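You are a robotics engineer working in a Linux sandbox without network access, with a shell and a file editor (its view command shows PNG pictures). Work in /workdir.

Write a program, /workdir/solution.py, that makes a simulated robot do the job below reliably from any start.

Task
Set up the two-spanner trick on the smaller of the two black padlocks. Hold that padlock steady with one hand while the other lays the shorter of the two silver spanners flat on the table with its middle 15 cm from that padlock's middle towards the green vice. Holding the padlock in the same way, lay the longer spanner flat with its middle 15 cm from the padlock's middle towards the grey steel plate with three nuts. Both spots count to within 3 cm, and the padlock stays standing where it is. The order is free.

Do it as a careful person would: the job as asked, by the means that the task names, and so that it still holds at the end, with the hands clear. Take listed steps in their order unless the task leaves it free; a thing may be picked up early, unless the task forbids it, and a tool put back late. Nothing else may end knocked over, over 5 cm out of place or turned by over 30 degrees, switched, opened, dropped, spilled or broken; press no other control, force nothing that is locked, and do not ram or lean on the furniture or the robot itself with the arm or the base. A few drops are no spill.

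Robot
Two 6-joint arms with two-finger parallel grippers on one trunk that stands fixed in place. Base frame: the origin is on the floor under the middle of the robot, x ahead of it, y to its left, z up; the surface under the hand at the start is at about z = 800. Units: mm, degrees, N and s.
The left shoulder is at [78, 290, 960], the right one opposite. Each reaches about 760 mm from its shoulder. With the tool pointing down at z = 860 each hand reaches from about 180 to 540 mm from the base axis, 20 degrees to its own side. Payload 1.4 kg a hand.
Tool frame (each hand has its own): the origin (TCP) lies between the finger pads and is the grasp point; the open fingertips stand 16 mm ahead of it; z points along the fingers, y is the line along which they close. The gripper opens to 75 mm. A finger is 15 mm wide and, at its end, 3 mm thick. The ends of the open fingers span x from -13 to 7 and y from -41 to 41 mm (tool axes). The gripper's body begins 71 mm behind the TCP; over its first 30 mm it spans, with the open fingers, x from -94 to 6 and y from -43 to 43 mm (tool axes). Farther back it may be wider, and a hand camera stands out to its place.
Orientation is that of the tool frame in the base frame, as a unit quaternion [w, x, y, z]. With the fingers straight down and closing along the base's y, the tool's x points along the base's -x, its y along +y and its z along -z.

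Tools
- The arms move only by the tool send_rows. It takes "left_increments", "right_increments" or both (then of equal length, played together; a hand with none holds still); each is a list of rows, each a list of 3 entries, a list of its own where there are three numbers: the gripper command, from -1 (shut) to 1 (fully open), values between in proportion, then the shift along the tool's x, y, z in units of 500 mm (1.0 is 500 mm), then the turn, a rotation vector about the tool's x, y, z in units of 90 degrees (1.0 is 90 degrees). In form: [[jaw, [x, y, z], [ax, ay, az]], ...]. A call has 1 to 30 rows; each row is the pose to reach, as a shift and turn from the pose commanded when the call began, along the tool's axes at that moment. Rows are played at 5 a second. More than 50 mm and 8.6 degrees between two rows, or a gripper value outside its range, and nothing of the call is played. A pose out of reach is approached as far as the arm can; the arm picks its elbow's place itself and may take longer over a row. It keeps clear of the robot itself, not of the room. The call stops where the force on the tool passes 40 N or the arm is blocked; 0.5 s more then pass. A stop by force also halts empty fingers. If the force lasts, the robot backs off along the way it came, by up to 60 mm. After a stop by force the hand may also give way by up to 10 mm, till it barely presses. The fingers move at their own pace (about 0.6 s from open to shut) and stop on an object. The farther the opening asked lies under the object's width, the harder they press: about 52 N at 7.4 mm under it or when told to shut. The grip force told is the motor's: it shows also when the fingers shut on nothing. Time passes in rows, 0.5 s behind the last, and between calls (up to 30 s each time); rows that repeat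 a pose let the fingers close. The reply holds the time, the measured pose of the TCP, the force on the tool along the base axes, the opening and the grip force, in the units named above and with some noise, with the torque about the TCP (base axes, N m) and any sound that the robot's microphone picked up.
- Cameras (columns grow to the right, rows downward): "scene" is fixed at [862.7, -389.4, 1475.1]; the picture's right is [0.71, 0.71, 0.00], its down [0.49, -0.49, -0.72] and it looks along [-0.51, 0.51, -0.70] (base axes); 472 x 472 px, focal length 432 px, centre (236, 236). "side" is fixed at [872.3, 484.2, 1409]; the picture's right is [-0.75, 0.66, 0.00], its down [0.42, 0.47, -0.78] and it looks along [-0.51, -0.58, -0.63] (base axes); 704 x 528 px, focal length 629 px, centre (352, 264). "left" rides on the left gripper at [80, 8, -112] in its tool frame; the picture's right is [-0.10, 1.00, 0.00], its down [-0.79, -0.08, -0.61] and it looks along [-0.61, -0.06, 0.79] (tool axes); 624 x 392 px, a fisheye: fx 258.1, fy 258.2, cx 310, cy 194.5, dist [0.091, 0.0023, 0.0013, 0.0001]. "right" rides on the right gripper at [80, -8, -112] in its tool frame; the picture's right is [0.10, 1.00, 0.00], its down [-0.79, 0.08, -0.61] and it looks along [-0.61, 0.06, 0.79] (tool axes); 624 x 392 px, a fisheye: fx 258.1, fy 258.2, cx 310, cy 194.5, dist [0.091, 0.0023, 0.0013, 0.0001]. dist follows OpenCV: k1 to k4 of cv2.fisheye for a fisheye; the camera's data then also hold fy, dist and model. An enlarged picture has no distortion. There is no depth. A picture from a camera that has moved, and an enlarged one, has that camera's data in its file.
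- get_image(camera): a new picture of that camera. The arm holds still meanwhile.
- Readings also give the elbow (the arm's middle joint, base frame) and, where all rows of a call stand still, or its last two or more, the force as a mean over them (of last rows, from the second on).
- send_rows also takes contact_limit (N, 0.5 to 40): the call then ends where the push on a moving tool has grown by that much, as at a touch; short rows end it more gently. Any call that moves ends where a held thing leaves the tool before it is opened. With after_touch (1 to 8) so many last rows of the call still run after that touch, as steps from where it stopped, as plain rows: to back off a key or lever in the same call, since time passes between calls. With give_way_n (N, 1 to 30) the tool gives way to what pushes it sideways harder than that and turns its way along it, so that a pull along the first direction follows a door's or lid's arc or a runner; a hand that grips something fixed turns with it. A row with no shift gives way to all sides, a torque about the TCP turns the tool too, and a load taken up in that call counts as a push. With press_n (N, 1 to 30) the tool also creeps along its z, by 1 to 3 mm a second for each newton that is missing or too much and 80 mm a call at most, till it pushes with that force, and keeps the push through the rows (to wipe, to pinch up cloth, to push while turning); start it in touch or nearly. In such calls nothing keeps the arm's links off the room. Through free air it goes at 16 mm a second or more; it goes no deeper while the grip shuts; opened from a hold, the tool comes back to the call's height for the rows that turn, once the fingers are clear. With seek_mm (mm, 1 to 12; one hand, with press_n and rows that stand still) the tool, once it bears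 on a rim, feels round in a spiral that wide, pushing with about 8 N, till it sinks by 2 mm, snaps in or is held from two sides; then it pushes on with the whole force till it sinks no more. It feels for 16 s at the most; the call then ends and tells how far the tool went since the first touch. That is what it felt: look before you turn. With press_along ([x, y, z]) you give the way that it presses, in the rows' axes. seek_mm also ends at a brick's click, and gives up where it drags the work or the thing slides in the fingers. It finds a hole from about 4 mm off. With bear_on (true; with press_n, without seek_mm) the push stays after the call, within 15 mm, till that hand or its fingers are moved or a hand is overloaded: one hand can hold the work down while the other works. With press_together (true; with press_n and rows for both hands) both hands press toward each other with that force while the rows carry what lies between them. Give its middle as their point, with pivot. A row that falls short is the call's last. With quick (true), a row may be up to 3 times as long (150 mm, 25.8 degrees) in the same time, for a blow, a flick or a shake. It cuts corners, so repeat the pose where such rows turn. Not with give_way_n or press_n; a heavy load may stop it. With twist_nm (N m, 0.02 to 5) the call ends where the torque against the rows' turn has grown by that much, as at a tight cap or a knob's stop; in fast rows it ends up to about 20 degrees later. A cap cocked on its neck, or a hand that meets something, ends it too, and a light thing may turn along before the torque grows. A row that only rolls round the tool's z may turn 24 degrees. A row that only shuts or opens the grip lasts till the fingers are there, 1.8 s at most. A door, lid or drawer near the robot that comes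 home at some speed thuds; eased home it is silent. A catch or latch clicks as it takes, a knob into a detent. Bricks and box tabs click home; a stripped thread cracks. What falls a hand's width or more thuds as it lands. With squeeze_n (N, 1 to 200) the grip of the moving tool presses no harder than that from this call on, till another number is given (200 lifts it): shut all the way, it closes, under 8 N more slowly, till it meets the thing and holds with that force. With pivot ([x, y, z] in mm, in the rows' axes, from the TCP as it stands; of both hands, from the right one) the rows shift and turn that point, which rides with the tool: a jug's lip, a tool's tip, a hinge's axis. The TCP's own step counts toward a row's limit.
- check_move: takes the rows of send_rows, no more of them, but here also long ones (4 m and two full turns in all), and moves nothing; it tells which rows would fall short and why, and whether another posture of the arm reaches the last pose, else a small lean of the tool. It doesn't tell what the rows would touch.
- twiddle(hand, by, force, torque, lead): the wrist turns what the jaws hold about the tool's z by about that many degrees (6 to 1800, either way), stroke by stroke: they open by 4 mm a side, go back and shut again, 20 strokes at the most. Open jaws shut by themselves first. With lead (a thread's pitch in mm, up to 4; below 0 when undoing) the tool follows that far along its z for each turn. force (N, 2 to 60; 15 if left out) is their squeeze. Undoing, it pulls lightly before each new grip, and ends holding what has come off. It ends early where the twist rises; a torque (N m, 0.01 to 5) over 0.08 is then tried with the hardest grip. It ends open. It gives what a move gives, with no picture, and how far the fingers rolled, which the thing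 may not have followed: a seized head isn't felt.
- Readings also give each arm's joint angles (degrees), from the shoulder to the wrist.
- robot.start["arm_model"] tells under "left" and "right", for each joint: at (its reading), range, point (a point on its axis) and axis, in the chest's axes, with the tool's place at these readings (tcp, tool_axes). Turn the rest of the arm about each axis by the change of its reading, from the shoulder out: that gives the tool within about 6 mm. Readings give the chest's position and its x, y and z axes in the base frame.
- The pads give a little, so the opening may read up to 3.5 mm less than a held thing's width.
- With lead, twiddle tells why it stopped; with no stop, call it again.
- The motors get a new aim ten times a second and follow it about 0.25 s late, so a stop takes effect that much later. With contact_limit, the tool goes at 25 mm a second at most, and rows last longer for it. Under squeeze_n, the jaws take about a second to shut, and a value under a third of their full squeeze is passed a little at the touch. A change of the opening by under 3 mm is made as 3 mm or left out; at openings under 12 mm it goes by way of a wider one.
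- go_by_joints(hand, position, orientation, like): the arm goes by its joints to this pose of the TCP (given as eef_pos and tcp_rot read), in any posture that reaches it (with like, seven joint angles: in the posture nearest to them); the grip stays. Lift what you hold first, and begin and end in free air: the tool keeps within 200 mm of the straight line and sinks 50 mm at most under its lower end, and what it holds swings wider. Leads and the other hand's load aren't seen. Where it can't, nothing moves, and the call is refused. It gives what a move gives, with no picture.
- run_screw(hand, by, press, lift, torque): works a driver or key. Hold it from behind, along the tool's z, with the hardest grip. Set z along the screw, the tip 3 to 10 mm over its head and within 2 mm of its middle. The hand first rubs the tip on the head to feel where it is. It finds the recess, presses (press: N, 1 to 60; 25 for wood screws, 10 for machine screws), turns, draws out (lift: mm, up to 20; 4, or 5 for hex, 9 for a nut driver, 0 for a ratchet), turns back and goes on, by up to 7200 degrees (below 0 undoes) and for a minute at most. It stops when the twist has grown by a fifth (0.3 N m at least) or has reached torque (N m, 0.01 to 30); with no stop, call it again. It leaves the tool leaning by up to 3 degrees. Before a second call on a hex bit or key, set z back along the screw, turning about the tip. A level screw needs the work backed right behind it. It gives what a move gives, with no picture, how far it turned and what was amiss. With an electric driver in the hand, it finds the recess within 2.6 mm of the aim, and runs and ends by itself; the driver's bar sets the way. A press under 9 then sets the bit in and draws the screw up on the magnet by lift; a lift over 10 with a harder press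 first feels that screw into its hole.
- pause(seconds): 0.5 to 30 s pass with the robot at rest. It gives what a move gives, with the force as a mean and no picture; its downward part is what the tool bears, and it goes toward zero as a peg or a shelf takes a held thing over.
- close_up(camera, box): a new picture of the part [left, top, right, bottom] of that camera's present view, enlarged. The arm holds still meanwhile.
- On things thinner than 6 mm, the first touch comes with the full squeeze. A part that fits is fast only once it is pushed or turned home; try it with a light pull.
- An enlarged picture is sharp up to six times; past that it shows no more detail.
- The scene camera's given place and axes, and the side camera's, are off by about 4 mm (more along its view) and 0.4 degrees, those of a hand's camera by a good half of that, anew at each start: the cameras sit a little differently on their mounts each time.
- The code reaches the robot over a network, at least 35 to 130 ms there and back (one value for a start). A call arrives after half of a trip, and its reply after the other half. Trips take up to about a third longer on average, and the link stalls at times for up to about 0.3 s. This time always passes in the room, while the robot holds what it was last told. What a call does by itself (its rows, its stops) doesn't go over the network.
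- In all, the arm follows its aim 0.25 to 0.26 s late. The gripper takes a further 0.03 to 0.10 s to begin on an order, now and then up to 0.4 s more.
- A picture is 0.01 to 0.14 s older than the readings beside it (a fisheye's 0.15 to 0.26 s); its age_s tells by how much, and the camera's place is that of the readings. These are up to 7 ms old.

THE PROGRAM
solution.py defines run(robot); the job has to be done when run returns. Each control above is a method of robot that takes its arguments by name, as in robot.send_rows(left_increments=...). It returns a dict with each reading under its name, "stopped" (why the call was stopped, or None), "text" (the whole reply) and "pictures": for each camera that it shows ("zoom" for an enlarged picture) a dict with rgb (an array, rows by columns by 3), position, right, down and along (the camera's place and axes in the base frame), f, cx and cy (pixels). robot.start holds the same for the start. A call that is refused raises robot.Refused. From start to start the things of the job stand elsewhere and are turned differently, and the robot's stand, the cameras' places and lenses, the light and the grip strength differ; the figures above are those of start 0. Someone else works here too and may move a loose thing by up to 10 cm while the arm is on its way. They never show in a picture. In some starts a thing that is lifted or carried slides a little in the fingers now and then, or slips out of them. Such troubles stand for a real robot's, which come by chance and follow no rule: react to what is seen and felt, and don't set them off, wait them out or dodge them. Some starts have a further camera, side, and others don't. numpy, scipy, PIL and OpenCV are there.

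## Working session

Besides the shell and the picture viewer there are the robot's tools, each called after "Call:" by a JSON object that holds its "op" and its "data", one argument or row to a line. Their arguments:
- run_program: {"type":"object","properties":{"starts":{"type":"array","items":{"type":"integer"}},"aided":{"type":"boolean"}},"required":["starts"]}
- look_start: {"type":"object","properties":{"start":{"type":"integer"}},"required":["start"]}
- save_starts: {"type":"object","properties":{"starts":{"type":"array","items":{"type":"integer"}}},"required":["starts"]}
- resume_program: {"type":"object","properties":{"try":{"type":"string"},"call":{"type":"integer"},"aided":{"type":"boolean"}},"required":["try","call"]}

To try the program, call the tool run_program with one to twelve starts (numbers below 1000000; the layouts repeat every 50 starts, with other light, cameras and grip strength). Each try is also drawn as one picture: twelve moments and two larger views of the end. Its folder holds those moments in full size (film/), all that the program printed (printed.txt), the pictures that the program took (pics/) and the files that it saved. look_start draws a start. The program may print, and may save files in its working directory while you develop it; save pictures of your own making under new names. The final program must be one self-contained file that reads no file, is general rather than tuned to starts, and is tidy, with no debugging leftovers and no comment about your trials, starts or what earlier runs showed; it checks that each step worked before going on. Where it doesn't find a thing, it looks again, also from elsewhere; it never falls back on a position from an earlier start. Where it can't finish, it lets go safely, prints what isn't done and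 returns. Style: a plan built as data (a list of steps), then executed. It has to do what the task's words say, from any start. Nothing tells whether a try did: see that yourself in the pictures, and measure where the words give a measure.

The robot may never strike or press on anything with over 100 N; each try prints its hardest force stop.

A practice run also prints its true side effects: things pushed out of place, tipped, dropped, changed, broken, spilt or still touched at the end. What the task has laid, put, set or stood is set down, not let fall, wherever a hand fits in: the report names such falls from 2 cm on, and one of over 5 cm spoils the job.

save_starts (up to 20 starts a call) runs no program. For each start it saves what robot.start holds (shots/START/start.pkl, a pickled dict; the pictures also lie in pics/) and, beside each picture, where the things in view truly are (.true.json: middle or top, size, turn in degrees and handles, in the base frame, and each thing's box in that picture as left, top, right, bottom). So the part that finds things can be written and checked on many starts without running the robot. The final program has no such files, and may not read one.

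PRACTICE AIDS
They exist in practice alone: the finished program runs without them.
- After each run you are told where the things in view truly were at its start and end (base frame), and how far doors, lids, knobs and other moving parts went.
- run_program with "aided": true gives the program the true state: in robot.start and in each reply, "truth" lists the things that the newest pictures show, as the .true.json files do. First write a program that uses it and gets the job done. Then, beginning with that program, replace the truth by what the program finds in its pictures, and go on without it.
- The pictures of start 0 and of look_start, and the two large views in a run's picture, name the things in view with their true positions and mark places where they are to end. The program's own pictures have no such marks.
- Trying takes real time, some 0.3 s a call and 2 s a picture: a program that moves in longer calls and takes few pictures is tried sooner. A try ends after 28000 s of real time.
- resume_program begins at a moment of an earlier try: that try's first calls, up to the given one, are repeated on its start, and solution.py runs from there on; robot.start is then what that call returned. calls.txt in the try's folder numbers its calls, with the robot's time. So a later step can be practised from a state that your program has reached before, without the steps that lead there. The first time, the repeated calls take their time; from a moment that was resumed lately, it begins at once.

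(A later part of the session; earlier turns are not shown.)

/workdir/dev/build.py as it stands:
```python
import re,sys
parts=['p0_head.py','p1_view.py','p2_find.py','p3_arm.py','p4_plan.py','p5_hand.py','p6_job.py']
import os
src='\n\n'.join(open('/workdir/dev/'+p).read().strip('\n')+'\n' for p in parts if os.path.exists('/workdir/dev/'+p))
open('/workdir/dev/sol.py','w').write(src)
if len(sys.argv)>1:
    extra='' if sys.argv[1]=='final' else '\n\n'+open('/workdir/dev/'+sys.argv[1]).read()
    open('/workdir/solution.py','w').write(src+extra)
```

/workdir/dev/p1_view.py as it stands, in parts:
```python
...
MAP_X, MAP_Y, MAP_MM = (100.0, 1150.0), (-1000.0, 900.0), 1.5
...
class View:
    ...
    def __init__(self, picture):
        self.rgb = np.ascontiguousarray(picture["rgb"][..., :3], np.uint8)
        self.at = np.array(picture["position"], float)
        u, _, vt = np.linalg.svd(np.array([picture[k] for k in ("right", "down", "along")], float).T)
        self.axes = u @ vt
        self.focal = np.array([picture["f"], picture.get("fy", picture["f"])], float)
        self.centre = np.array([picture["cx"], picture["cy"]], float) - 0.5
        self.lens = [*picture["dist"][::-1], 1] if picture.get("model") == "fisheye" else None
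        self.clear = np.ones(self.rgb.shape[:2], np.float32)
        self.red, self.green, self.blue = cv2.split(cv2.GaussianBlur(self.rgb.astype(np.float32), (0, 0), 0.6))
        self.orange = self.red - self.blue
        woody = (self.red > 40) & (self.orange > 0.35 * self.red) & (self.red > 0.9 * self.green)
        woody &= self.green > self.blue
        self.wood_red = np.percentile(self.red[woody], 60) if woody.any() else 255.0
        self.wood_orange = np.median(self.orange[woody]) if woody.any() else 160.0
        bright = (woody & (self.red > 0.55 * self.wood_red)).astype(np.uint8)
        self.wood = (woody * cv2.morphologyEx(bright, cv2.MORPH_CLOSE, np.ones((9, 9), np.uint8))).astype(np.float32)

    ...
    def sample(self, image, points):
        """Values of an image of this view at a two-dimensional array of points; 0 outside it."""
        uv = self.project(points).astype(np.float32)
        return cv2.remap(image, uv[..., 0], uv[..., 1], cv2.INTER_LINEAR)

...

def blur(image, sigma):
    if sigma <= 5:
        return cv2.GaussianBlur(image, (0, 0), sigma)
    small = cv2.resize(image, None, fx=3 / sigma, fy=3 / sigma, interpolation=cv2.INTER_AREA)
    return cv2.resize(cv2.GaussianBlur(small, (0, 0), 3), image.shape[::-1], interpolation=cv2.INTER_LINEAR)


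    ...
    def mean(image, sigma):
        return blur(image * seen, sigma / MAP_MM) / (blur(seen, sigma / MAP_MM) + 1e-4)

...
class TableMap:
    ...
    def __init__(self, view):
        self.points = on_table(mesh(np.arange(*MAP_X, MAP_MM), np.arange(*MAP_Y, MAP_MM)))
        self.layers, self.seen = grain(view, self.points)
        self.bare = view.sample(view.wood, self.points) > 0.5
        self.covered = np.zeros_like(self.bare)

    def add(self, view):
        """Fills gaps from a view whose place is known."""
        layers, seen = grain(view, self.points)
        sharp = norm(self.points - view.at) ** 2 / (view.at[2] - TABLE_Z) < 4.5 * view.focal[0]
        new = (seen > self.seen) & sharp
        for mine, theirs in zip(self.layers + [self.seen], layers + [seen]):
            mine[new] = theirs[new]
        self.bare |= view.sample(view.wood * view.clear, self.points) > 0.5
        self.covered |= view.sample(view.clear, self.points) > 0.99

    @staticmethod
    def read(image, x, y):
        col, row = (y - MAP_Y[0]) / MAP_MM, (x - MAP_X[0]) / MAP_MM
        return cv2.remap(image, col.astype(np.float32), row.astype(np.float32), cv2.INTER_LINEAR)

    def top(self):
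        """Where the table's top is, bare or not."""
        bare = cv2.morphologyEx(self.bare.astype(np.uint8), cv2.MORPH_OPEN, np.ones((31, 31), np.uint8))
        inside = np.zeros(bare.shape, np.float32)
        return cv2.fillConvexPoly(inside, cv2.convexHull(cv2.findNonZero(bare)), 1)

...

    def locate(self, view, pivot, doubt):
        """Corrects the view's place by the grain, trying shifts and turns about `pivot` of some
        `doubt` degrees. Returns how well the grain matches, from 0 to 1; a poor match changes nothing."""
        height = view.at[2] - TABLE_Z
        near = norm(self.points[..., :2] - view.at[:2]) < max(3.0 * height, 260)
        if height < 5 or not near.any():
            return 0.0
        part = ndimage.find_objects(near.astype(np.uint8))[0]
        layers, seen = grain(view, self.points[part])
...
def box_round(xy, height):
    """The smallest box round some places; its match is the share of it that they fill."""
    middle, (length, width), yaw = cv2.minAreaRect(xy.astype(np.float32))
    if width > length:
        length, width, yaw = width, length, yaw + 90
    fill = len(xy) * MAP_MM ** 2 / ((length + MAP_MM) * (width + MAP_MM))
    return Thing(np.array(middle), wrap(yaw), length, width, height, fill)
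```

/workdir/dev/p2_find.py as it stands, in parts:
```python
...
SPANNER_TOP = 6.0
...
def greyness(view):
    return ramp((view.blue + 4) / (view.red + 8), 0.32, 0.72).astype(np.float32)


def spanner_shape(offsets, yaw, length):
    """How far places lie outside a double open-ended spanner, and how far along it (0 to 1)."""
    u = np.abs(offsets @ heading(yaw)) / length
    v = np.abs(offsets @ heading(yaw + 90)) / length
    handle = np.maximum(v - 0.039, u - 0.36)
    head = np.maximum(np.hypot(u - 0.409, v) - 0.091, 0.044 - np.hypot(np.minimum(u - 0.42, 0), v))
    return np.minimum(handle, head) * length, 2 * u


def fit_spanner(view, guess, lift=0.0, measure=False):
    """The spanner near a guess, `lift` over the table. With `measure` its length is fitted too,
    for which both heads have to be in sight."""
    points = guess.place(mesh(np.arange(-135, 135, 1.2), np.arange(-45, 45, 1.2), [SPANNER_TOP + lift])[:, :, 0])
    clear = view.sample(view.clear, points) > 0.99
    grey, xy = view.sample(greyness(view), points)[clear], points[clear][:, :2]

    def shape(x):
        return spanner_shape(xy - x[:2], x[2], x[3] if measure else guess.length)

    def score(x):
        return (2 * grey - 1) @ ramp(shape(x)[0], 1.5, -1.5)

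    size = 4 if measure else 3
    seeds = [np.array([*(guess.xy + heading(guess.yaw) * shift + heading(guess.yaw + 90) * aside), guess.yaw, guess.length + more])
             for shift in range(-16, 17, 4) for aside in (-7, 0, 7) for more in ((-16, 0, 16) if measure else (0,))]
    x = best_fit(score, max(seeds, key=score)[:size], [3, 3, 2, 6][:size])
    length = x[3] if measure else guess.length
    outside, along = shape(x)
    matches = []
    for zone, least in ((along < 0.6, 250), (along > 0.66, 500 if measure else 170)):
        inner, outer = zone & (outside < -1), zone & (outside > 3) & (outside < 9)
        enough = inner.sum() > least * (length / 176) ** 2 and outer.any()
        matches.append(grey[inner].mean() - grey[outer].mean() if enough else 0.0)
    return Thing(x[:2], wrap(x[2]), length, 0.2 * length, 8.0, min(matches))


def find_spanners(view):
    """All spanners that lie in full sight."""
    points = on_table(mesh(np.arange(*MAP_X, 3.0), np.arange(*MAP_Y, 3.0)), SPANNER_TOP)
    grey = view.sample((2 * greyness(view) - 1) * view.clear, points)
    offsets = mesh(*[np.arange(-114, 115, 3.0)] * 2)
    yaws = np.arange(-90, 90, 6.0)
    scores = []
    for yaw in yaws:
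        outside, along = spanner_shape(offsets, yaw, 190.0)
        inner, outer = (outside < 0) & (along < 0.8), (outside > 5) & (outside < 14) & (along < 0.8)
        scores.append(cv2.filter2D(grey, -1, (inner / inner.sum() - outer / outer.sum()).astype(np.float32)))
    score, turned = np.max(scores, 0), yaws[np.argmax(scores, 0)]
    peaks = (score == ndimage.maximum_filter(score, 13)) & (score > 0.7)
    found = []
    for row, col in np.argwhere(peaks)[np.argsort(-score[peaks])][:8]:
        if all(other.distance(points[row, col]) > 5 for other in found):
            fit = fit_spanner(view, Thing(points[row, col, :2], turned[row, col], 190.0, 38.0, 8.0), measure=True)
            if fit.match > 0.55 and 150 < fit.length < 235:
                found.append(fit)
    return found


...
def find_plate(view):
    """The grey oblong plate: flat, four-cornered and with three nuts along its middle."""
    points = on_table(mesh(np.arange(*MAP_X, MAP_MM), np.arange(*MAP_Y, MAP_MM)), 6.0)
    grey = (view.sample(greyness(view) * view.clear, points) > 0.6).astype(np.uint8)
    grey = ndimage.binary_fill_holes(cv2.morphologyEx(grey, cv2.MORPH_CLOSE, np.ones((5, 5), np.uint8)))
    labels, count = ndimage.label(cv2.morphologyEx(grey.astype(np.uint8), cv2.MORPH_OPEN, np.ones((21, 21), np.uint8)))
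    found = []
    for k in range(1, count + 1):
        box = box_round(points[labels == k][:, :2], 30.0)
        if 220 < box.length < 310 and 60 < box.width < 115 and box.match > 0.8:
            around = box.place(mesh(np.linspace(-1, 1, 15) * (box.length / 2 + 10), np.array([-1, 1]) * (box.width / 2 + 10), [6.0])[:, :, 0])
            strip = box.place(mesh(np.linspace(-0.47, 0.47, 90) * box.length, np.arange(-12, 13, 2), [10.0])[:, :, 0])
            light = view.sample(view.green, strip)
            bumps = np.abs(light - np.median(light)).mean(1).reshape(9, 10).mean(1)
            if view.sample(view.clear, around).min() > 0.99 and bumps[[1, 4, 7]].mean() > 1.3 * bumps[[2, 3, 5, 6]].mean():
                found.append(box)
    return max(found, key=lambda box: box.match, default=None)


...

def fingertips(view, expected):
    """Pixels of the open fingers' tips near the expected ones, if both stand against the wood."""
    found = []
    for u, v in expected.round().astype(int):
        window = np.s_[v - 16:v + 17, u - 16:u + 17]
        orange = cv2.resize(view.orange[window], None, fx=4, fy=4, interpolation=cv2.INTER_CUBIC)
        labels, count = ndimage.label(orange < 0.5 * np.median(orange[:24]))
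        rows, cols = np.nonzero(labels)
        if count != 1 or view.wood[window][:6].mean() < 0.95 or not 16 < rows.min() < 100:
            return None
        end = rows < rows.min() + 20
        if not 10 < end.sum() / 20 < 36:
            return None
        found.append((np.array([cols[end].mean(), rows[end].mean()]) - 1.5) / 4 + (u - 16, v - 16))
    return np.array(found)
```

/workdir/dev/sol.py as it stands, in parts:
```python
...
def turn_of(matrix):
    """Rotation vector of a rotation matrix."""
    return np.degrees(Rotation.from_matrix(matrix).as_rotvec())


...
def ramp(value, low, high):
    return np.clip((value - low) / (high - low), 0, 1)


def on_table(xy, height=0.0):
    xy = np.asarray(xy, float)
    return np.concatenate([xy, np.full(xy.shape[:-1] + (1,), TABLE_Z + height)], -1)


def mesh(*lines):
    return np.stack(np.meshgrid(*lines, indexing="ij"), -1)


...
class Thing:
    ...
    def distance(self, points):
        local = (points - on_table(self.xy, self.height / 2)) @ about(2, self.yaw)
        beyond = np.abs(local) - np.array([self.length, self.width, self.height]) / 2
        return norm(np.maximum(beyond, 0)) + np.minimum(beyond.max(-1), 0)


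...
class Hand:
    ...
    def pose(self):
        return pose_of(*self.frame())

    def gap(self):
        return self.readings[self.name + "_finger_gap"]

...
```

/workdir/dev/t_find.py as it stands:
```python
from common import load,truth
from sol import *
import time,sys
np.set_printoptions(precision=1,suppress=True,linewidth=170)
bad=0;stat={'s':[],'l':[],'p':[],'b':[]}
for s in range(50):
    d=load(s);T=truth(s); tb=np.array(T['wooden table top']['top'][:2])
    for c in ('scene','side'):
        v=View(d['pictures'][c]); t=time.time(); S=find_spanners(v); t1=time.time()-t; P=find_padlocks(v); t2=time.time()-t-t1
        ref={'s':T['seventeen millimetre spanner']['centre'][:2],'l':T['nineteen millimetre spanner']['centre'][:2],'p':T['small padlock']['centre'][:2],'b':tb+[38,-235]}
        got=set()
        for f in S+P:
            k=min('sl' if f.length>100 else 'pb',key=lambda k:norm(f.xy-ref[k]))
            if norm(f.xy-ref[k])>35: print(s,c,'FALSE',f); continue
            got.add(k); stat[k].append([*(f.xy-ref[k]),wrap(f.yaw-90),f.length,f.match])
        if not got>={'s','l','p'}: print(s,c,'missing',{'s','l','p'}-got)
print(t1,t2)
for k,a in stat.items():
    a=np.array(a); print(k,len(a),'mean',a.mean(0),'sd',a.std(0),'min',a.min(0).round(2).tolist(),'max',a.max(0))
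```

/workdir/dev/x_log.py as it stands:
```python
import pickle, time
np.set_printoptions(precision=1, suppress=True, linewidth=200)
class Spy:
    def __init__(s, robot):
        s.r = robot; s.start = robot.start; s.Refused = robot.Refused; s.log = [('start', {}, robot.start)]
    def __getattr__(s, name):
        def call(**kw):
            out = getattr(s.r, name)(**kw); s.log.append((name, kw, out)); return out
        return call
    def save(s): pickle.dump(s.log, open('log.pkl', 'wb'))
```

```bash
cd /workdir/dev && python3 - <<'E'
s=open('p1_view.py').read()
a=s.index("    def top(self):"); b=s.index("    def locate(self")
s=s[:a]+s[b:]
s=s.replace('''        self.bare = view.sample(view.wood, self.points) > 0.5
        self.covered = np.zeros_like(self.bare)
''','').replace('''        self.bare |= view.sample(view.wood * view.clear, self.points) > 0.5
        self.covered |= view.sample(view.clear, self.points) > 0.99
''','')
s=s.replace("self.points = on_table(mesh(np.arange(*MAP_X, MAP_MM), np.arange(*MAP_Y, MAP_MM)))","self.points = table_grid(MAP_MM)")
s=s.replace('''def blur(image''','''def table_grid(pitch, height=0.0):
    return on_table(mesh(np.arange(*MAP_X, pitch), np.arange(*MAP_Y, pitch)), height)


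def blur(image''',1)
s=s.replace('''        bright = (woody''','''        self.woody = woody.astype(np.float32)
        bright = (woody''')
open('p1_view.py','w').write(s)
s=open('p2_find.py').read()
s=s.replace('''def spanner_shape(''','''def steel(view, points, pitch):
    """How much greyer than their surroundings the points of a grid are: glare pales the wood too."""
    pale = view.sample(np.clip((view.blue + 4) / (view.red + 8), 0, 1) * view.clear, points)
    around = cv2.medianBlur((255 * pale).astype(np.uint8), 2 * int(36 / pitch) + 1) / 255
    around = np.clip(around, min(np.median(pale[pale > 0]), 0.3) if pale.any() else 0, 0.7)
    return ramp((pale - around) / (1 - around), 0.15, 0.6).astype(np.float32)


def spanner_shape(''')
s=s.replace("grey, xy = view.sample(greyness(view), points)[clear], points[clear][:, :2]","grey, xy = steel(view, points, 1.2)[clear], points[clear][:, :2]")
s=s.replace('''    points = on_table(mesh(np.arange(*MAP_X, 3.0), np.arange(*MAP_Y, 3.0)), SPANNER_TOP)
    grey = view.sample((2 * greyness(view) - 1) * view.clear, points)
''','''    points = table_grid(3.0, SPANNER_TOP)
    grey = (2 * steel(view, points, 3.0) - 1) * view.sample(view.clear, points)
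''')
s=s.replace("on_table(mesh(np.arange(*MAP_X, MAP_MM), np.arange(*MAP_Y, MAP_MM)), 6.0)","table_grid(MAP_MM, 6.0)")
a=s.index("def fingertips(")
open('fingertips_old.py','w').write(s[a:])
s=s[:a]+'''def find_clutter(views, known):
    """Boxes round whatever else stands on the wood, as seen from at least two places."""
    points = table_grid(MAP_MM)
    seen = [view.sample(view.clear, points) > 0.99 for view in views]
    bare = np.any([sight & (view.sample(view.woody, points) > 0.5) for view, sight in zip(views, seen)], 0)
    other = cv2.morphologyEx(((np.sum(seen, 0) > 1) & ~bare).astype(np.uint8), cv2.MORPH_OPEN, np.ones((5, 5), np.uint8))
    labels, _ = ndimage.label(other)
    found = []
    for k, part in enumerate(ndimage.find_objects(labels), 1):
        part = tuple(slice(max(span.start - 8, 0), span.stop + 8) for span in part)
        blob = labels[part] == k
        rim = cv2.dilate(blob.astype(np.uint8), np.ones((15, 15), np.uint8)) > blob
        box = box_round(points[part][blob][:, :2], 65.0)
        if bare[part][rim].mean() > 0.6 and box.length < 350 and all(thing.distance(on_table(box.xy, 4)) > 8 for thing in known):
            found.append(replace(box, length=box.length + 12, width=box.width + 12))
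    return found
'''
open('p2_find.py','w').write(s)
E
cat x_log.py - > x_dbg.py <<'E'

def _short(t): return f"({t.xy[0]:.0f},{t.xy[1]:.0f} y{t.yaw:.0f} {t.length:.0f}x{t.width:.0f} m{t.match:.2f})"
def _wrap(cls, name, after):
    f = getattr(cls, name)
    def g(self, *a, **k):
        out = f(self, *a, **k); after(self, out, *a); return out
    g.__name__ = name; setattr(cls, name, g)
_T = lambda j: f"[{j.readings['time_s']:.0f}s #{len(j.robot.log)-1}]"
_wrap(Job, 'survey', lambda j, o: print(_T(j), 'survey', {k: _short(v) for k, v in j.things.items()}, 'clutter', [_short(c) for c in j.clutter if c.xy[0] < 800]))
_wrap(Job, 'look', lambda j, v, h: print(_T(j), '   look', h.name, f'{v.placed:.2f}', turn_of(h.slant), h.shift, 'at', h.pose()))
_wrap(Job, 'approach', lambda j, o, h, n, p: print(_T(j), '  approach', h.name, n, _short(j.things[n]), np.array(o).tolist() and np.array(o).round(1).tolist()))
_wrap(Job, 'plan', lambda j, o: print(_T(j), 'plan', [s[0].__name__ + ':' + s[1].name[0] for s in o]))
for _n in ('hold', 'take', 'carry', 'put_down', 'lay'):
    _wrap(Job, _n, lambda j, o, h, *a, n=_n: print(_T(j), n, h.name, h.pose(), 'gap', h.gap(), j.readings[h.name + '_gripper_force']))
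_wrap(Hand, 'settle', lambda h, o, p: print(f'      settle {h.name}', h.pose() - p))
_run = run
def run(robot):
    robot = Spy(robot)
    try: _run(robot)
    finally:
        robot.save()
        for i, (n, kw, r) in enumerate(robot.log):
            for l in r.get('text', '').split('\n'):
                if i and l and not l.startswith(('left_', 'right_', 'chest', 'time', 'taken')) and 'joints allow' not in l: print('NOTE', i, l[:170])
        print('.' * 2500)
E
python3 build.py x_dbg.py && python3 t_find.py | tail -30
```

```text
4 scene missing {'s'}
5 side missing {'p'}
9 scene missing {'s'}
9 side missing {'s'}
10 side missing {'s'}
11 scene missing {'p'}
12 scene missing {'p'}
12 side missing {'p'}
15 side missing {'s'}
16 scene FALSE Thing(xy=array([666.7, 238. ]), yaw=np.float64(30.45551485958927), length=np.float64(42.44861384460598), width=np.float64(16.756031780765518), height=np.float64(63.67292076690897), match=np.float32(0.77835953))
17 scene FALSE Thing(xy=array([607.3, 513.8]), yaw=np.float64(-1.9118664455885437), length=np.float64(34.530469141110544), width=np.float64(13.630448345175214), height=np.float64(51.79570371166581), match=np.float32(0.8714759))
18 scene missing {'p'}
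21 side missing {'p'}
24 side missing {'p'}
25 scene missing {'p'}
26 side missing {'p'}
28 side FALSE Thing(xy=array([667.7, 286.2]), yaw=np.float64(33.438569383707545), length=np.float64(47.28493659315894), width=np.float64(18.66510654993116), height=np.float64(70.92740488973841), match=np.float32(0.7570529))
32 scene missing {'p'}
33 side FALSE Thing(xy=array([652.8, 274. ]), yaw=np.float64(12.18257952765508), length=np.float64(41.40712852753322), width=np.float64(16.344919155605215), height=np.float64(62.110692791299826), match=np.float32(0.7656017))
33 side missing {'s'}
41 side FALSE Thing(xy=array([949.7, 701.1]), yaw=np.float64(65.74084247005382), length=np.float64(177.90180351153168), width=np.float64(35.580360702306336), height=8.0, match=np.float32(0.5609807))
44 scene missing {'p'}
46 side missing {'s'}
48 scene missing {'p'}
49 side missing {'p'}
1.2406396865844727 0.6939959526062012
s 91 mean [  0.5   1.7  -1.  177.9   0.9] sd [4.9 5.3 0.3 2.3 0. ] min [-11.67, -12.31, -1.78, 167.28, 0.66] max [ 13.1  13.4  -0.1 183.9   1. ]
l 100 mean [ -0.4   0.4  -1.1 204.5   0.9] sd [5.  5.6 0.3 2.4 0. ] min [-13.49, -18.58, -1.75, 194.79, 0.56] max [ 14.1  14.8  -0.1 213.5   1. ]
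p 87 mean [-0.9 -0.  -0.8 35.7  1. ] sd [4.2 4.9 1.9 1.1 0. ] min [-13.16, -15.04, -7.86, 32.37, 0.91] max [ 8.1 11.2  4.  37.6  1. ]
b 30 mean [-0.7  0.2  8.7 44.4  0.9] sd [5.4 5.7 6.3 3.1 0. ] min [-10.02, -14.01, -12.29, 33.47, 0.85] max [12.5 10.  15.9 49.5  1. ]
```

Call:
{"op": "run_program", "data": {
  "starts": [1,0]
}}

```text
start 1: the program ran to its end; ended at 202 s after 106 calls; force stops 0; side effects: none; picture: runs/009_start1/film.png
truly, at the start (base frame, mm): small padlock middle [497.0, -29.0, 816.0], turned -90.0 degrees; seventeen millimetre spanner middle [317.0, 68.0, 803.0], turned -90.0 degrees; wooden table top top [675.0, -150.0, 800.0], turned -90.0 degrees; nineteen millimetre spanner middle [374.0, -176.0, 804.0], turned -90.0 degrees; small padlock shackle middle [497.0, -28.0, 844.0], slid to 0.1 (shut 0.0, open 8.0); blue padlock shackle middle [632.0, 229.0, 809.0], slid to 0.1 (shut 0.0, open 9.0); blue padlock middle [662.0, 242.0, 809.0], turned -65.0 degrees; blue padlock key middle [681.0, 250.0, 809.0], turned -65.0 degrees
truly, at the end (base frame, mm): small padlock middle [498.0, -29.0, 816.0], turned -90.0 degrees; seventeen millimetre spanner middle [521.0, 119.0, 803.0], turned -90.0 degrees; wooden table top top [675.0, -150.0, 800.0], turned -90.0 degrees; nineteen millimetre spanner middle [516.0, -179.0, 804.0], turned -100.0 degrees; small padlock shackle middle [498.0, -29.0, 844.0], slid to 0.1 (shut 0.0, open 8.0); large lock nut middle [570.0, -505.0, 813.0], turned -90.0 degrees; blue padlock shackle middle [632.0, 229.0, 809.0], slid to 0.1 (shut 0.0, open 9.0); blue padlock middle [662.0, 242.0, 809.0], turned -65.0 degrees; blue padlock key middle [681.0, 250.0, 809.0], turned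 -65.0 degrees
truly, parts that move: small padlock shackle slides from 0 (shut) to 8 (open) mm: 0.1 at the start, 0.1 to 0.1 on the way, 0.1 at the end; blue padlock shackle slides from 0 (shut) to 9 (open) mm: 0.1 at the start, 0.1 to 0.1 on the way, 0.1 at the end; vice jaw slides from 0 (shut) to 80 (open) mm: -0 at the start, -0 to -0 on the way, -0 at the end; big padlock shackle slides from 0 (shut) to 11 (open) mm: 0.1 at the start, 0.1 to 0.1 on the way, 0.1 at the end
............................................................................................................................................................................................................................................................................................................................................................................................................................................................................................................................................................................................................................................................................................................................................................................................................................................................................................................................................................................................................................................................................................................................................................................................................................................................................................................................................................................................................................................................................................................................................................................................................................................................................................................................................................................................................................................................................................................................................................................................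.......................................................................................................................................................................................................................................................................................................................................................................................................................................................................................................................................................................................................

start 0: the program ran to its end; ended at 486 s after 223 calls; force stops 0; side effects: none; picture: runs/009_start0/film.png
truly, at the start (base frame, mm): small padlock middle [663.0, 42.0, 816.0], turned -90.0 degrees; seventeen millimetre spanner middle [494.0, 203.0, 803.0], turned -90.0 degrees; wooden table top top [725.0, -50.0, 800.0], turned -90.0 degrees; nineteen millimetre spanner middle [432.0, -157.0, 804.0], turned -90.0 degrees; small padlock shackle middle [663.0, 43.0, 844.0], slid to 0.1 (shut 0.0, open 8.0)
truly, at the end (base frame, mm): small padlock middle [662.0, 44.0, 816.0], turned -89.0 degrees; seventeen millimetre spanner middle [668.0, 190.0, 803.0], turned -28.0 degrees; wooden table top top [725.0, -50.0, 800.0], turned -90.0 degrees; nineteen millimetre spanner middle [653.0, -99.0, 804.0], turned -154.0 degrees; large lock nut middle [620.0, -405.0, 813.0], turned -90.0 degrees; small lock nut middle [620.0, -490.0, 812.0], turned -90.0 degrees; blue padlock shackle middle [682.0, 329.0, 809.0], slid to 0.1 (shut 0.0, open 9.0)
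truly, parts that move: small padlock shackle slides from 0 (shut) to 8 (open) mm: 0.1 at the start, 0.1 to 0.1 on the way, 0.1 at the end; blue padlock shackle slides from 0 (shut) to 9 (open) mm: 0.1 at the start, 0.1 to 0.1 on the way, 0.1 at the end; big padlock shackle slides from 0 (shut) to 11 (open) mm: 0.1 at the start, 0.1 to 0.1 on the way, 0.1 at the end; green padlock shackle slides from 0 (shut) to 8 (open) mm: 0.1 at the start, 0.1 to 0.1 on the way, 0.1 at the end; hasp turns from 0 (shut) to 175 (open) degrees: 0 at the start, 0 to 0 on the way, 0 at the end
..........................................................................................................................................................................................................................................................................................................................................................................................................................................................................................................................................................................................................................................................................................................................................................................................................................................................................................................................................................................................................................................................................................................................................................................................................................................................................................................................................................................................................................................................................................................................................................................................................................................................................................................................................................................................................................................................................................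.........................................................................................................................................................................................................................................................................................................................................................................................................................................................................................................................................................................................................................................................................................................
```

```bash
cd /workdir/runs && grep -v '^\.\.\.' 009_start1/printed.txt | cut -c1-330; echo; grep -v '^\.\.\.' 009_start0/printed.txt | grep -v 'settle\|look' | cut -c1-330
```

```text
      settle left [0.1 0.  0.4 0.1 0.2 0.3]
      settle right [-0.5  0.6 -0.3 -0.1  0.1 -0.1]
[11s #6]    look left 0.95 [ 1.4  1.8 -1.5] [-6.4  1.8  1.6] at [ 287.2  297.9 1010.9    0.1    4.1   -0.4]
[13s #8]    look right 0.95 [-1.6  2.8  1. ] [-7.4 -3.8  1.6] at [ 286.9 -295.6 1009.5   -0.1    4.2    1.2]
      settle left [ 1.8 -0.1  0.3 -0.1  0.2  0.2]
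      settle right [ 1.5  0.2  0.4 -0.2  0.2  0.2]
[29s #15]    look left 0.96 [ 1.4  2.1 -0.8] [-5.8  2.  -0.9] at [ 392.5  300.  1057.7    5.7   24.9    0.4]
[30s #17]    look right 0.94 [-1.5  3.2  0.3] [-6.6 -4.4 -2.2] at [ 392.4 -300.4 1056.7   -5.9   24.8    0.3]
      settle left [ 0.5  0.1  0.1 -0.   0.2  0.3]
      settle right [ 0.5 -0.2 -0.1 -0.2 -0.1 -0.1]
[46s #22] survey {'vice': '(597,636 y0 200x200 m0.69)', 'plate': '(566,-598 y-90 249x78 m0.99)', 'short spanner': '(313,69 y89 179x36 m0.96)', 'long spanner': '(370,-178 y89 207x41 m0.94)', 'padlock': '(495,-32 y-90 36x14 m1.00)'} clutter ['(526,826 y89 159x26 m0.85)', '(573,780 y-90 207x44 m0.68)', '(620,875 y79 65x30 m0.64)', 
[46s #22] plan ['hold:r', 'take:l', 'carry:l', 'lay:l', 'rest:l', 'release:r', 'rest:r']
      settle right [-2.2  0.1 -2.3  0.1 -0.2  0. ]
[56s #26]    look right 0.94 [-3.5  2.   0.5] [-3.2 -7.7 -5.5] at [474.8 -46.4 896.5   5.4  25.8  -2.1]
[56s #26]   approach right padlock (493,-31 y-90 38x15 m0.95) [[489.2, -31.2, 832.0, 5.6, 24.8, -0.0]]
      settle right [ 1.6  1.3 -0.4 -0.2  0.3  0.2]
      settle right [-0.2  0.  -1.3  0.1 -0.   0. ]
[68s #32] hold right [489.8 -30.2 831.    5.8  24.9   0.4] gap 37.8 8.5
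      settle left [-1.   0.2 -0.2 -0.2  0.  -0.2]
[75s #36]    look left 0.89 [ 2.7  0.4 -0.9] [-3.5  6.  -2. ] at [299.3  92.  886.2 -91.7  20.2   1.4]
[75s #36]   approach left short spanner (314,68 y89 179x36 m0.95) [[314.1, 73.2, 817.5, -91.2, 22.0, -0.1], [516.1, 123.0, 817.5, -91.2, 22.0, -0.1]]
      settle left [-0.2 -1.2 -0.5 -0.4  0.2  0. ]
      settle left [ 0.2 -1.1 -1.6  0.   0.3 -0.1]
[84s #42] take left [314.2  70.4 817.7 -90.5  22.6  -0.3] gap 13.0 50.2
      settle left [-1.   1.6 -0.7  0.1 -0.6 -0.6]
[91s #45] carry left [519.3 120.6 845.6 -91.8  22.9   1.5] gap 13.0 50.0
[92s #47]    look left 0.83 [ 2.5  1.3 -1.4] [-5.3  1.7 -3.2] at [517.5 116.3 844.4 -92.2  23.    0.7]
      settle left [-0.7  0.3 -0.8  0.3 -0.  -0.2]
[98s #51] put_down left [517.6 122.9 816.5 -90.9  22.1  -0.1] gap 36.0 0.7
      settle left [-1.9  0.1 -3.   0.2 -0.2 -0.5]
[102s #53] lay left [496.1 130.6 883.5 -90.7  21.9  -0.7] gap 36.0 0.1
      settle left [-0.2  0.3  3.3 -0.2  0.6 -0.1]
      settle right [ 1.   0.5  2.5  0.1 -0.  -0. ]
      settle right [-0.8 -0.   1.9 -0.1  0.6  0.2]
[118s #62]    look left 0.93 [ 1.2  1.8 -1.4] [-6.4  1.7  1.6] at [ 288.6  300.3 1017.9   -0.2    5.1   -1.4]
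[120s #64]    look right 0.93 [-1.5  2.8  1. ] [-7.4 -3.9  1.4] at [ 285.  -296.3 1018.8    0.2    4.8    2.2]
[120s #65] survey {'vice': '(597,636 y0 200x200 m0.69)', 'plate': '(566,-598 y-90 249x78 m0.99)', 'short spanner': '(520,121 y89 177x35 m0.93)', 'long spanner': '(370,-178 y89 207x41 m0.94)', 'padlock': '(495,-30 y89 35x14 m0.99)'} clutter ['(660,246 y0 60x46 m0.72)', '(750,-749 y0 21x20 m0.95)']
[120s #65] plan ['hold:l', 'take:r', 'carry:r', 'lay:r', 'rest:r', 'release:l', 'rest:l']
      settle left [ 0.3  0.4 -1.2  0.1  0.1 -0. ]
[138s #69]    look left 0.92 [ 2.7  0.8 -0.8] [-2.8  2.6 -3. ] at [479.  -15.7 898.4  -6.9  26.8   1.7]
[138s #69]   approach left padlock (493,-30 y-90 38x15 m0.94) [[489.5, -30.0, 834.1, -6.3, 25.6, 0.0]]
      settle left [1.4 1.  3.2 0.  0.4 0.8]
      settle left [-0.7 -0.7 -0.5  0.2 -0.  -0.2]
[147s #72] hold left [488.5 -30.6 831.9  -6.1  25.3   0.1] gap 37.8 8.4
      settle right [-0.3  0.7 -1.8  0.3  0.2  0.3]
[154s #76]    look right 0.93 [-2.5  2.1  0.8] [-5.7 -9.1 -2.4] at [ 351.4 -195.5  882.    88.9   19.4   -0.5]
[154s #76]   approach right long spanner (370,-177 y89 207x41 m0.96) [[370.3, -181.8, 817.4, 88.9, 19.8, -0.0], [511.5, -184.4, 817.4, 79.2, 19.8, -0.0]]
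      settle right [-1.4  1.  -0.8  0.1  0.1  0. ]
      settle right [ 1.1  1.  -1.2  0.1  0.1 -0.1]
[166s #83] take right [ 371.9 -180.1  817.6   88.6   20.     0. ] gap 15.1 50.3
      settle right [ 1.1 -0.5  0.9 -0.  -0.1 -0.1]
[172s #86] carry right [ 512.2 -185.3  840.8   78.8   19.8   -1. ] gap 15.1 50.0
[173s #88]    look right 0.86 [-2.3  2.4  0.6] [-5.4 -7.3 -4.1] at [ 512.6 -183.5  839.1   78.7   19.9   -0.6]
      settle right [ 1.1  0.3  0.4 -0.   0.1 -0.1]
[179s #92] put_down right [ 515.6 -183.7  817.2   79.2   20.1   -0.8] gap 36.0 0.0
      settle right [ 0.6  0.5  2.   0.2  0.2 -0. ]
[183s #94] lay right [ 495.9 -188.4  889.2   79.4   20.3   -0.8] gap 36.0 0.1
      settle right [-0.9 -0.4  1.7 -0.2  0.5  0. ]
      settle left [-0.6  0.7 -1.4  0.1 -0.2  0.2]
      settle left [ 0.1 -0.5  0.3 -0.   0.5 -0.6]
[200s #103]    look left 0.92 [ 1.2  1.9 -1.3] [-6.2  2.3  1.4] at [ 286.7  299.2 1014.7   -0.4    4.4   -2. ]
[201s #105]    look right 0.92 [-1.5  2.8  1. ] [-7.7 -3.6  1.2] at [ 287.2 -296.8 1017.5    0.2    5.2    0.9]
[201s #106] survey {'vice': '(597,636 y0 200x200 m0.69)', 'plate': '(566,-598 y-90 249x78 m0.99)', 'short spanner': '(520,121 y89 177x35 m0.93)', 'long spanner': '(514,-181 y79 206x41 m0.96)', 'padlock': '(495,-31 y-89 35x14 m0.99)'} clutter ['(651,244 y0 46x45 m0.65)']
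Both spanners lie on their spots.

[12s #9] survey {'vice': '(670,733 y0 200x200 m0.78)', 'plate': '(618,-490 y-90 252x82 m0.97)', 'short spanner': '(494,211 y89 179x36 m0.88)', 'long spanner': '(432,-153 y89 206x41 m0.93)', 'padlock': '(663,46 y89 36x14 m0.97)'} clutter ['(275,-18 y-90 24x20 m0.94)', '(510,756 y-90 26x22 m0.86)', '(710,362 y-75 69x57 m0.73)']
[12s #9] plan ['hold:r', 'take:l', 'carry:l', 'lay:l', 'rest:l', 'release:r', 'rest:r']
[33s #13]   approach right padlock (664,47 y84 38x15 m1.00) [[657.8, 46.0, 833.3, 10.6, 57.6, 1.8]]
[42s #16] hold right [659.9  46.4 831.1  10.1  58.1   1.8] gap 37.5 7.8
[50s #20]   approach left short spanner (493,211 y89 179x36 m0.95) [[493.0, 219.8, 817.2, -90.9, 34.9, 0.3], [657.9, 201.0, 817.2, -29.2, 34.9, 0.3]]
[57s #24] take left [491.4 220.2 815.9 -90.9  35.3  -0.2] gap 12.9 52.7
Setback: the left arm was stopped: stopped in row 2 (left hand): the held thing left the tool; the commanded pose is now the measured one
[65s #29] put_down left [496.6 220.6 825.4 -91.1  34.8   1.2] gap 36.0 0.0
[86s #42] survey {'vice': '(670,733 y0 200x200 m0.78)', 'plate': '(618,-490 y-90 252x82 m0.97)', 'short spanner': '(493,214 y89 180x36 m0.88)', 'long spanner': '(432,-153 y89 206x41 m0.93)', 'padlock': '(664,47 y89 35x14 m0.99)'} clutter ['(275,-18 y0 20x18 m1.00)', '(510,756 y-90 28x22 m0.88)', '(710,363 y-83 69x57 m0.73)']
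[86s #42] plan ['hold:r', 'take:l', 'carry:l', 'lay:l', 'rest:l', 'release:r', 'rest:r']
[106s #46]   approach right padlock (665,47 y85 38x15 m1.00) [[658.3, 46.3, 833.3, 10.7, 57.5, 1.7]]
[116s #50] hold right [660.1  47.4 830.8  10.6  58.2   2.2] gap 37.5 10.5
[124s #54]   approach left short spanner (492,214 y89 180x36 m0.97) [[492.0, 222.5, 817.1, -90.6, 35.2, 0.0], [658.2, 201.8, 817.1, -29.2, 35.2, 0.0]]
Setback: the fingers didn't close on the short spanner's handle
[161s #78] survey {'vice': '(670,733 y0 200x200 m0.78)', 'plate': '(618,-490 y-90 252x82 m0.97)', 'short spanner': '(559,145 y85 179x36 m0.89)', 'long spanner': '(432,-153 y89 206x41 m0.93)', 'padlock': '(663,49 y90 36x14 m0.97)'} clutter ['(275,-18 y0 20x18 m1.00)', '(510,770 y-90 57x27 m0.78)', '(710,362 y-68 67x57 m0.76)']
[161s #78] plan ['hold:r', 'take:l', 'carry:l', 'lay:l', 'rest:l', 'release:r', 'rest:r']
[188s #82]   approach right padlock (664,49 y85 38x15 m1.00) [[657.8, 48.1, 833.5, 11.2, 56.9, 2.1]]
[201s #89] hold right [657.2  48.1 834.1  11.3  56.7   2.5] gap 37.8 11.7
[209s #93]   approach left short spanner (557,144 y85 179x36 m0.90) [[558.4, 155.8, 817.1, -95.4, 35.9, 0.2], [655.6, 206.9, 817.1, -38.2, 35.9, 0.2]]
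[217s #97] take left [558.5 155.1 816.4 -95.4  36.5  -0.1] gap 12.9 51.1
Setback: the left arm was stopped: stopped in row 7 (left hand): the held thing left the tool; the commanded pose is now the measured one
[228s #104] put_down left [604.7 197.  821.4 -68.   37.3   0.3] gap 36.0 0.1
[249s #117] survey {'vice': '(670,733 y0 200x200 m0.78)', 'plate': '(618,-490 y-90 252x82 m0.97)', 'short spanner': '(576,180 y-80 178x36 m0.92)', 'long spanner': '(432,-153 y89 206x41 m0.93)', 'padlock': '(663,50 y90 35x14 m0.98)'} clutter ['(508,766 y-90 48x27 m0.87)', '(710,362 y-79 68x57 m0.74)']
[249s #117] plan ['hold:r', 'take:l', 'carry:l', 'lay:l', 'rest:l', 'release:r', 'rest:r']
[272s #121]   approach right padlock (664,50 y86 38x15 m1.00) [[657.5, 48.9, 833.5, 13.7, 57.0, 2.0]]
[281s #124] hold right [661.1  50.6 835.6  13.6  57.9   1.9] gap 37.2 9.1
[289s #128]   approach left short spanner (575,180 y-80 178x36 m0.96) [[573.6, 187.8, 817.2, -80.1, 34.4, 0.0], [657.5, 204.6, 817.2, -28.6, 34.4, 0.0]]
[298s #133] take left [576.6 185.9 816.3 -80.1  35.    0.1] gap 12.9 51.8
[306s #138] carry left [658.3 204.6 846.1 -29.   35.5   0.5] gap 12.9 52.4
[312s #143] put_down left [664.1 203.4 816.7 -28.4  35.6   0.5] gap 36.0 0.0
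[315s #145] lay left [640.4 207.2 881.  -28.3  34.7   0. ] gap 36.0 0.1
[373s #170] survey {'vice': '(670,733 y0 200x200 m0.78)', 'plate': '(618,-490 y-90 252x82 m0.97)', 'short spanner': '(667,198 y-29 180x36 m0.92)', 'long spanner': '(431,-154 y89 208x42 m0.95)', 'padlock': '(664,52 y-87 36x14 m0.99)'} clutter ['(274,-18 y-90 22x21 m0.96)', '(551,849 y-90 112x28 m0.87)', '(713,356 y8 54x46 m0.76)'
[373s #170] plan ['hold:l', 'take:r', 'carry:r', 'lay:r', 'rest:r', 'release:l', 'rest:l']
[385s #174]   approach left padlock (663,52 y-89 38x15 m1.00) [[657.9, 52.7, 830.5, -4.0, 45.2, -0.1]]
[393s #177] hold left [660.7  51.9 829.2  -4.1  45.4  -0.2] gap 37.8 8.8
[402s #181]   approach right long spanner (432,-151 y89 208x42 m0.95) [[431.4, -165.0, 817.1, 89.1, 37.1, -0.5], [637.5, -103.1, 817.1, 26.1, 37.1, -0.5]]
[411s #186] take right [ 428.7 -164.   817.4   89.    37.8    0.1] gap 15.0 51.8
[418s #190] carry right [ 639.2 -103.1  846.9   26.4   37.5   -0.5] gap 15.0 52.0
[425s #196] put_down right [ 645.5 -102.6  817.3   26.1   39.2   -1.2] gap 36.0 0.1
[429s #198] lay right [ 623.6 -108.9  883.9   26.4   38.5   -0.7] gap 36.0 0.1
[486s #223] survey {'vice': '(670,733 y0 200x200 m0.78)', 'plate': '(618,-490 y-90 252x82 m0.97)', 'short spanner': '(667,198 y-29 180x36 m0.92)', 'long spanner': '(655,-97 y26 206x41 m0.95)', 'padlock': '(664,49 y-88 36x14 m0.99)'} clutter ['(273,-18 y-90 26x22 m0.96)', '(551,848 y-90 114x28 m0.85)', '(714,355 y0 51x50 m0.77)',
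Both spanners lie on their spots.
NOTE 27 stopped in row 2 (left hand): the held thing left the tool; the commanded pose is now the measured one
NOTE 102 stopped in row 7 (left hand): the held thing left the tool; the commanded pose is now the measured one
```

View /workdir/runs/009_start1/film.png

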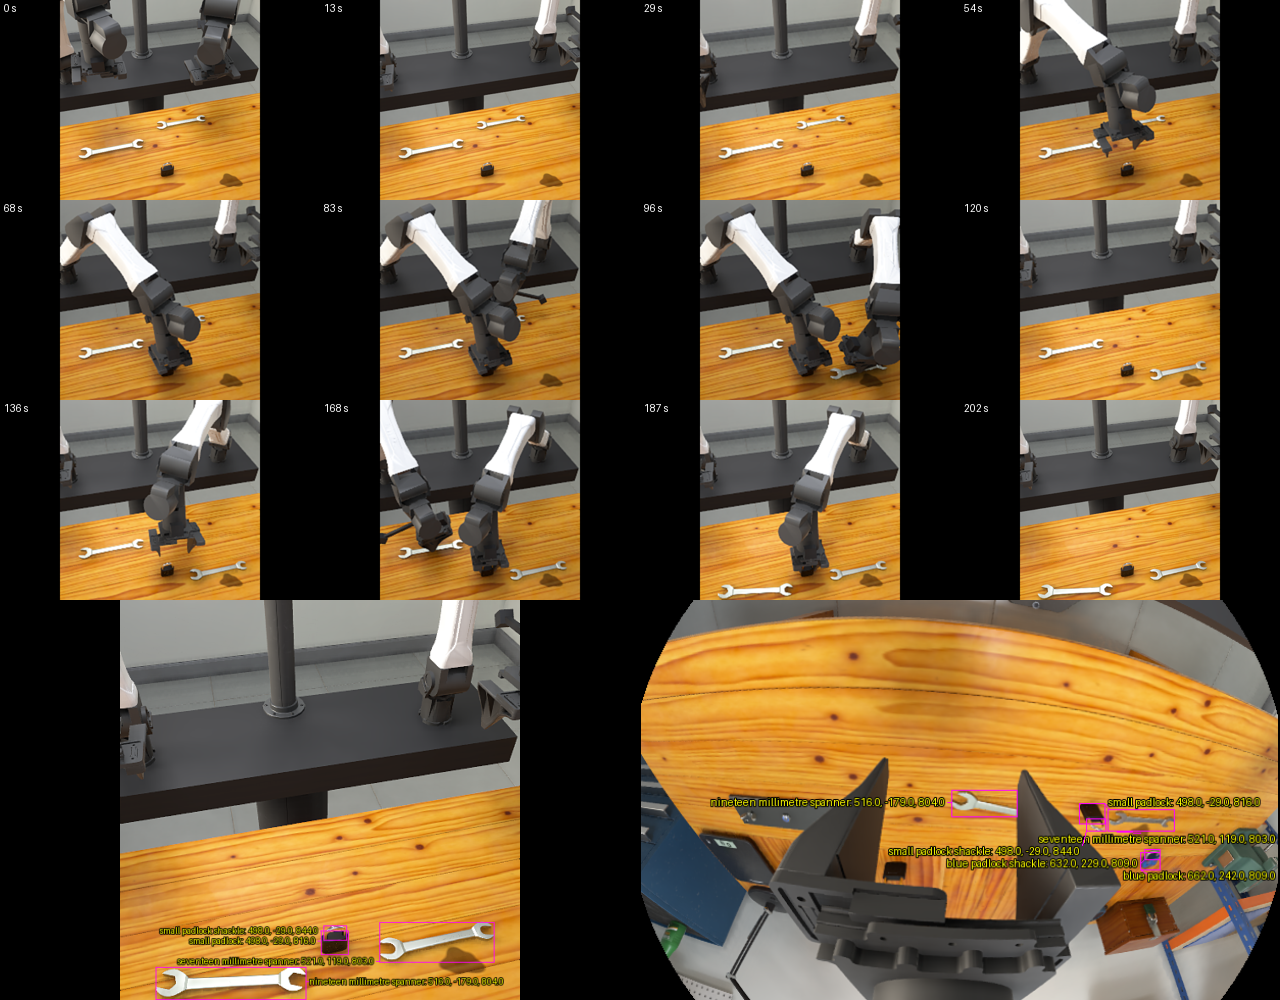

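```bash
cd /workdir/dev && python3 - <<'E'
s=open('x_dbg.py').read()
s=s.replace("def _short(t)","""import builtins
_out = []
def print(*a):
    line = ' '.join(str(x) for x in a); _out.append(line)
    if line.startswith(('Setback', 'Both', 'Not done')): builtins.print(line[:140])
def _short(t)""")
s=s.replace("        print('.' * 2500)\n","        open('dbg.txt', 'w').write('\\n'.join(_out) + '\\n')\n")
open('x_dbg.py','w').write(s)
E
python3 build.py x_dbg.py
```

```text
(no output)
```

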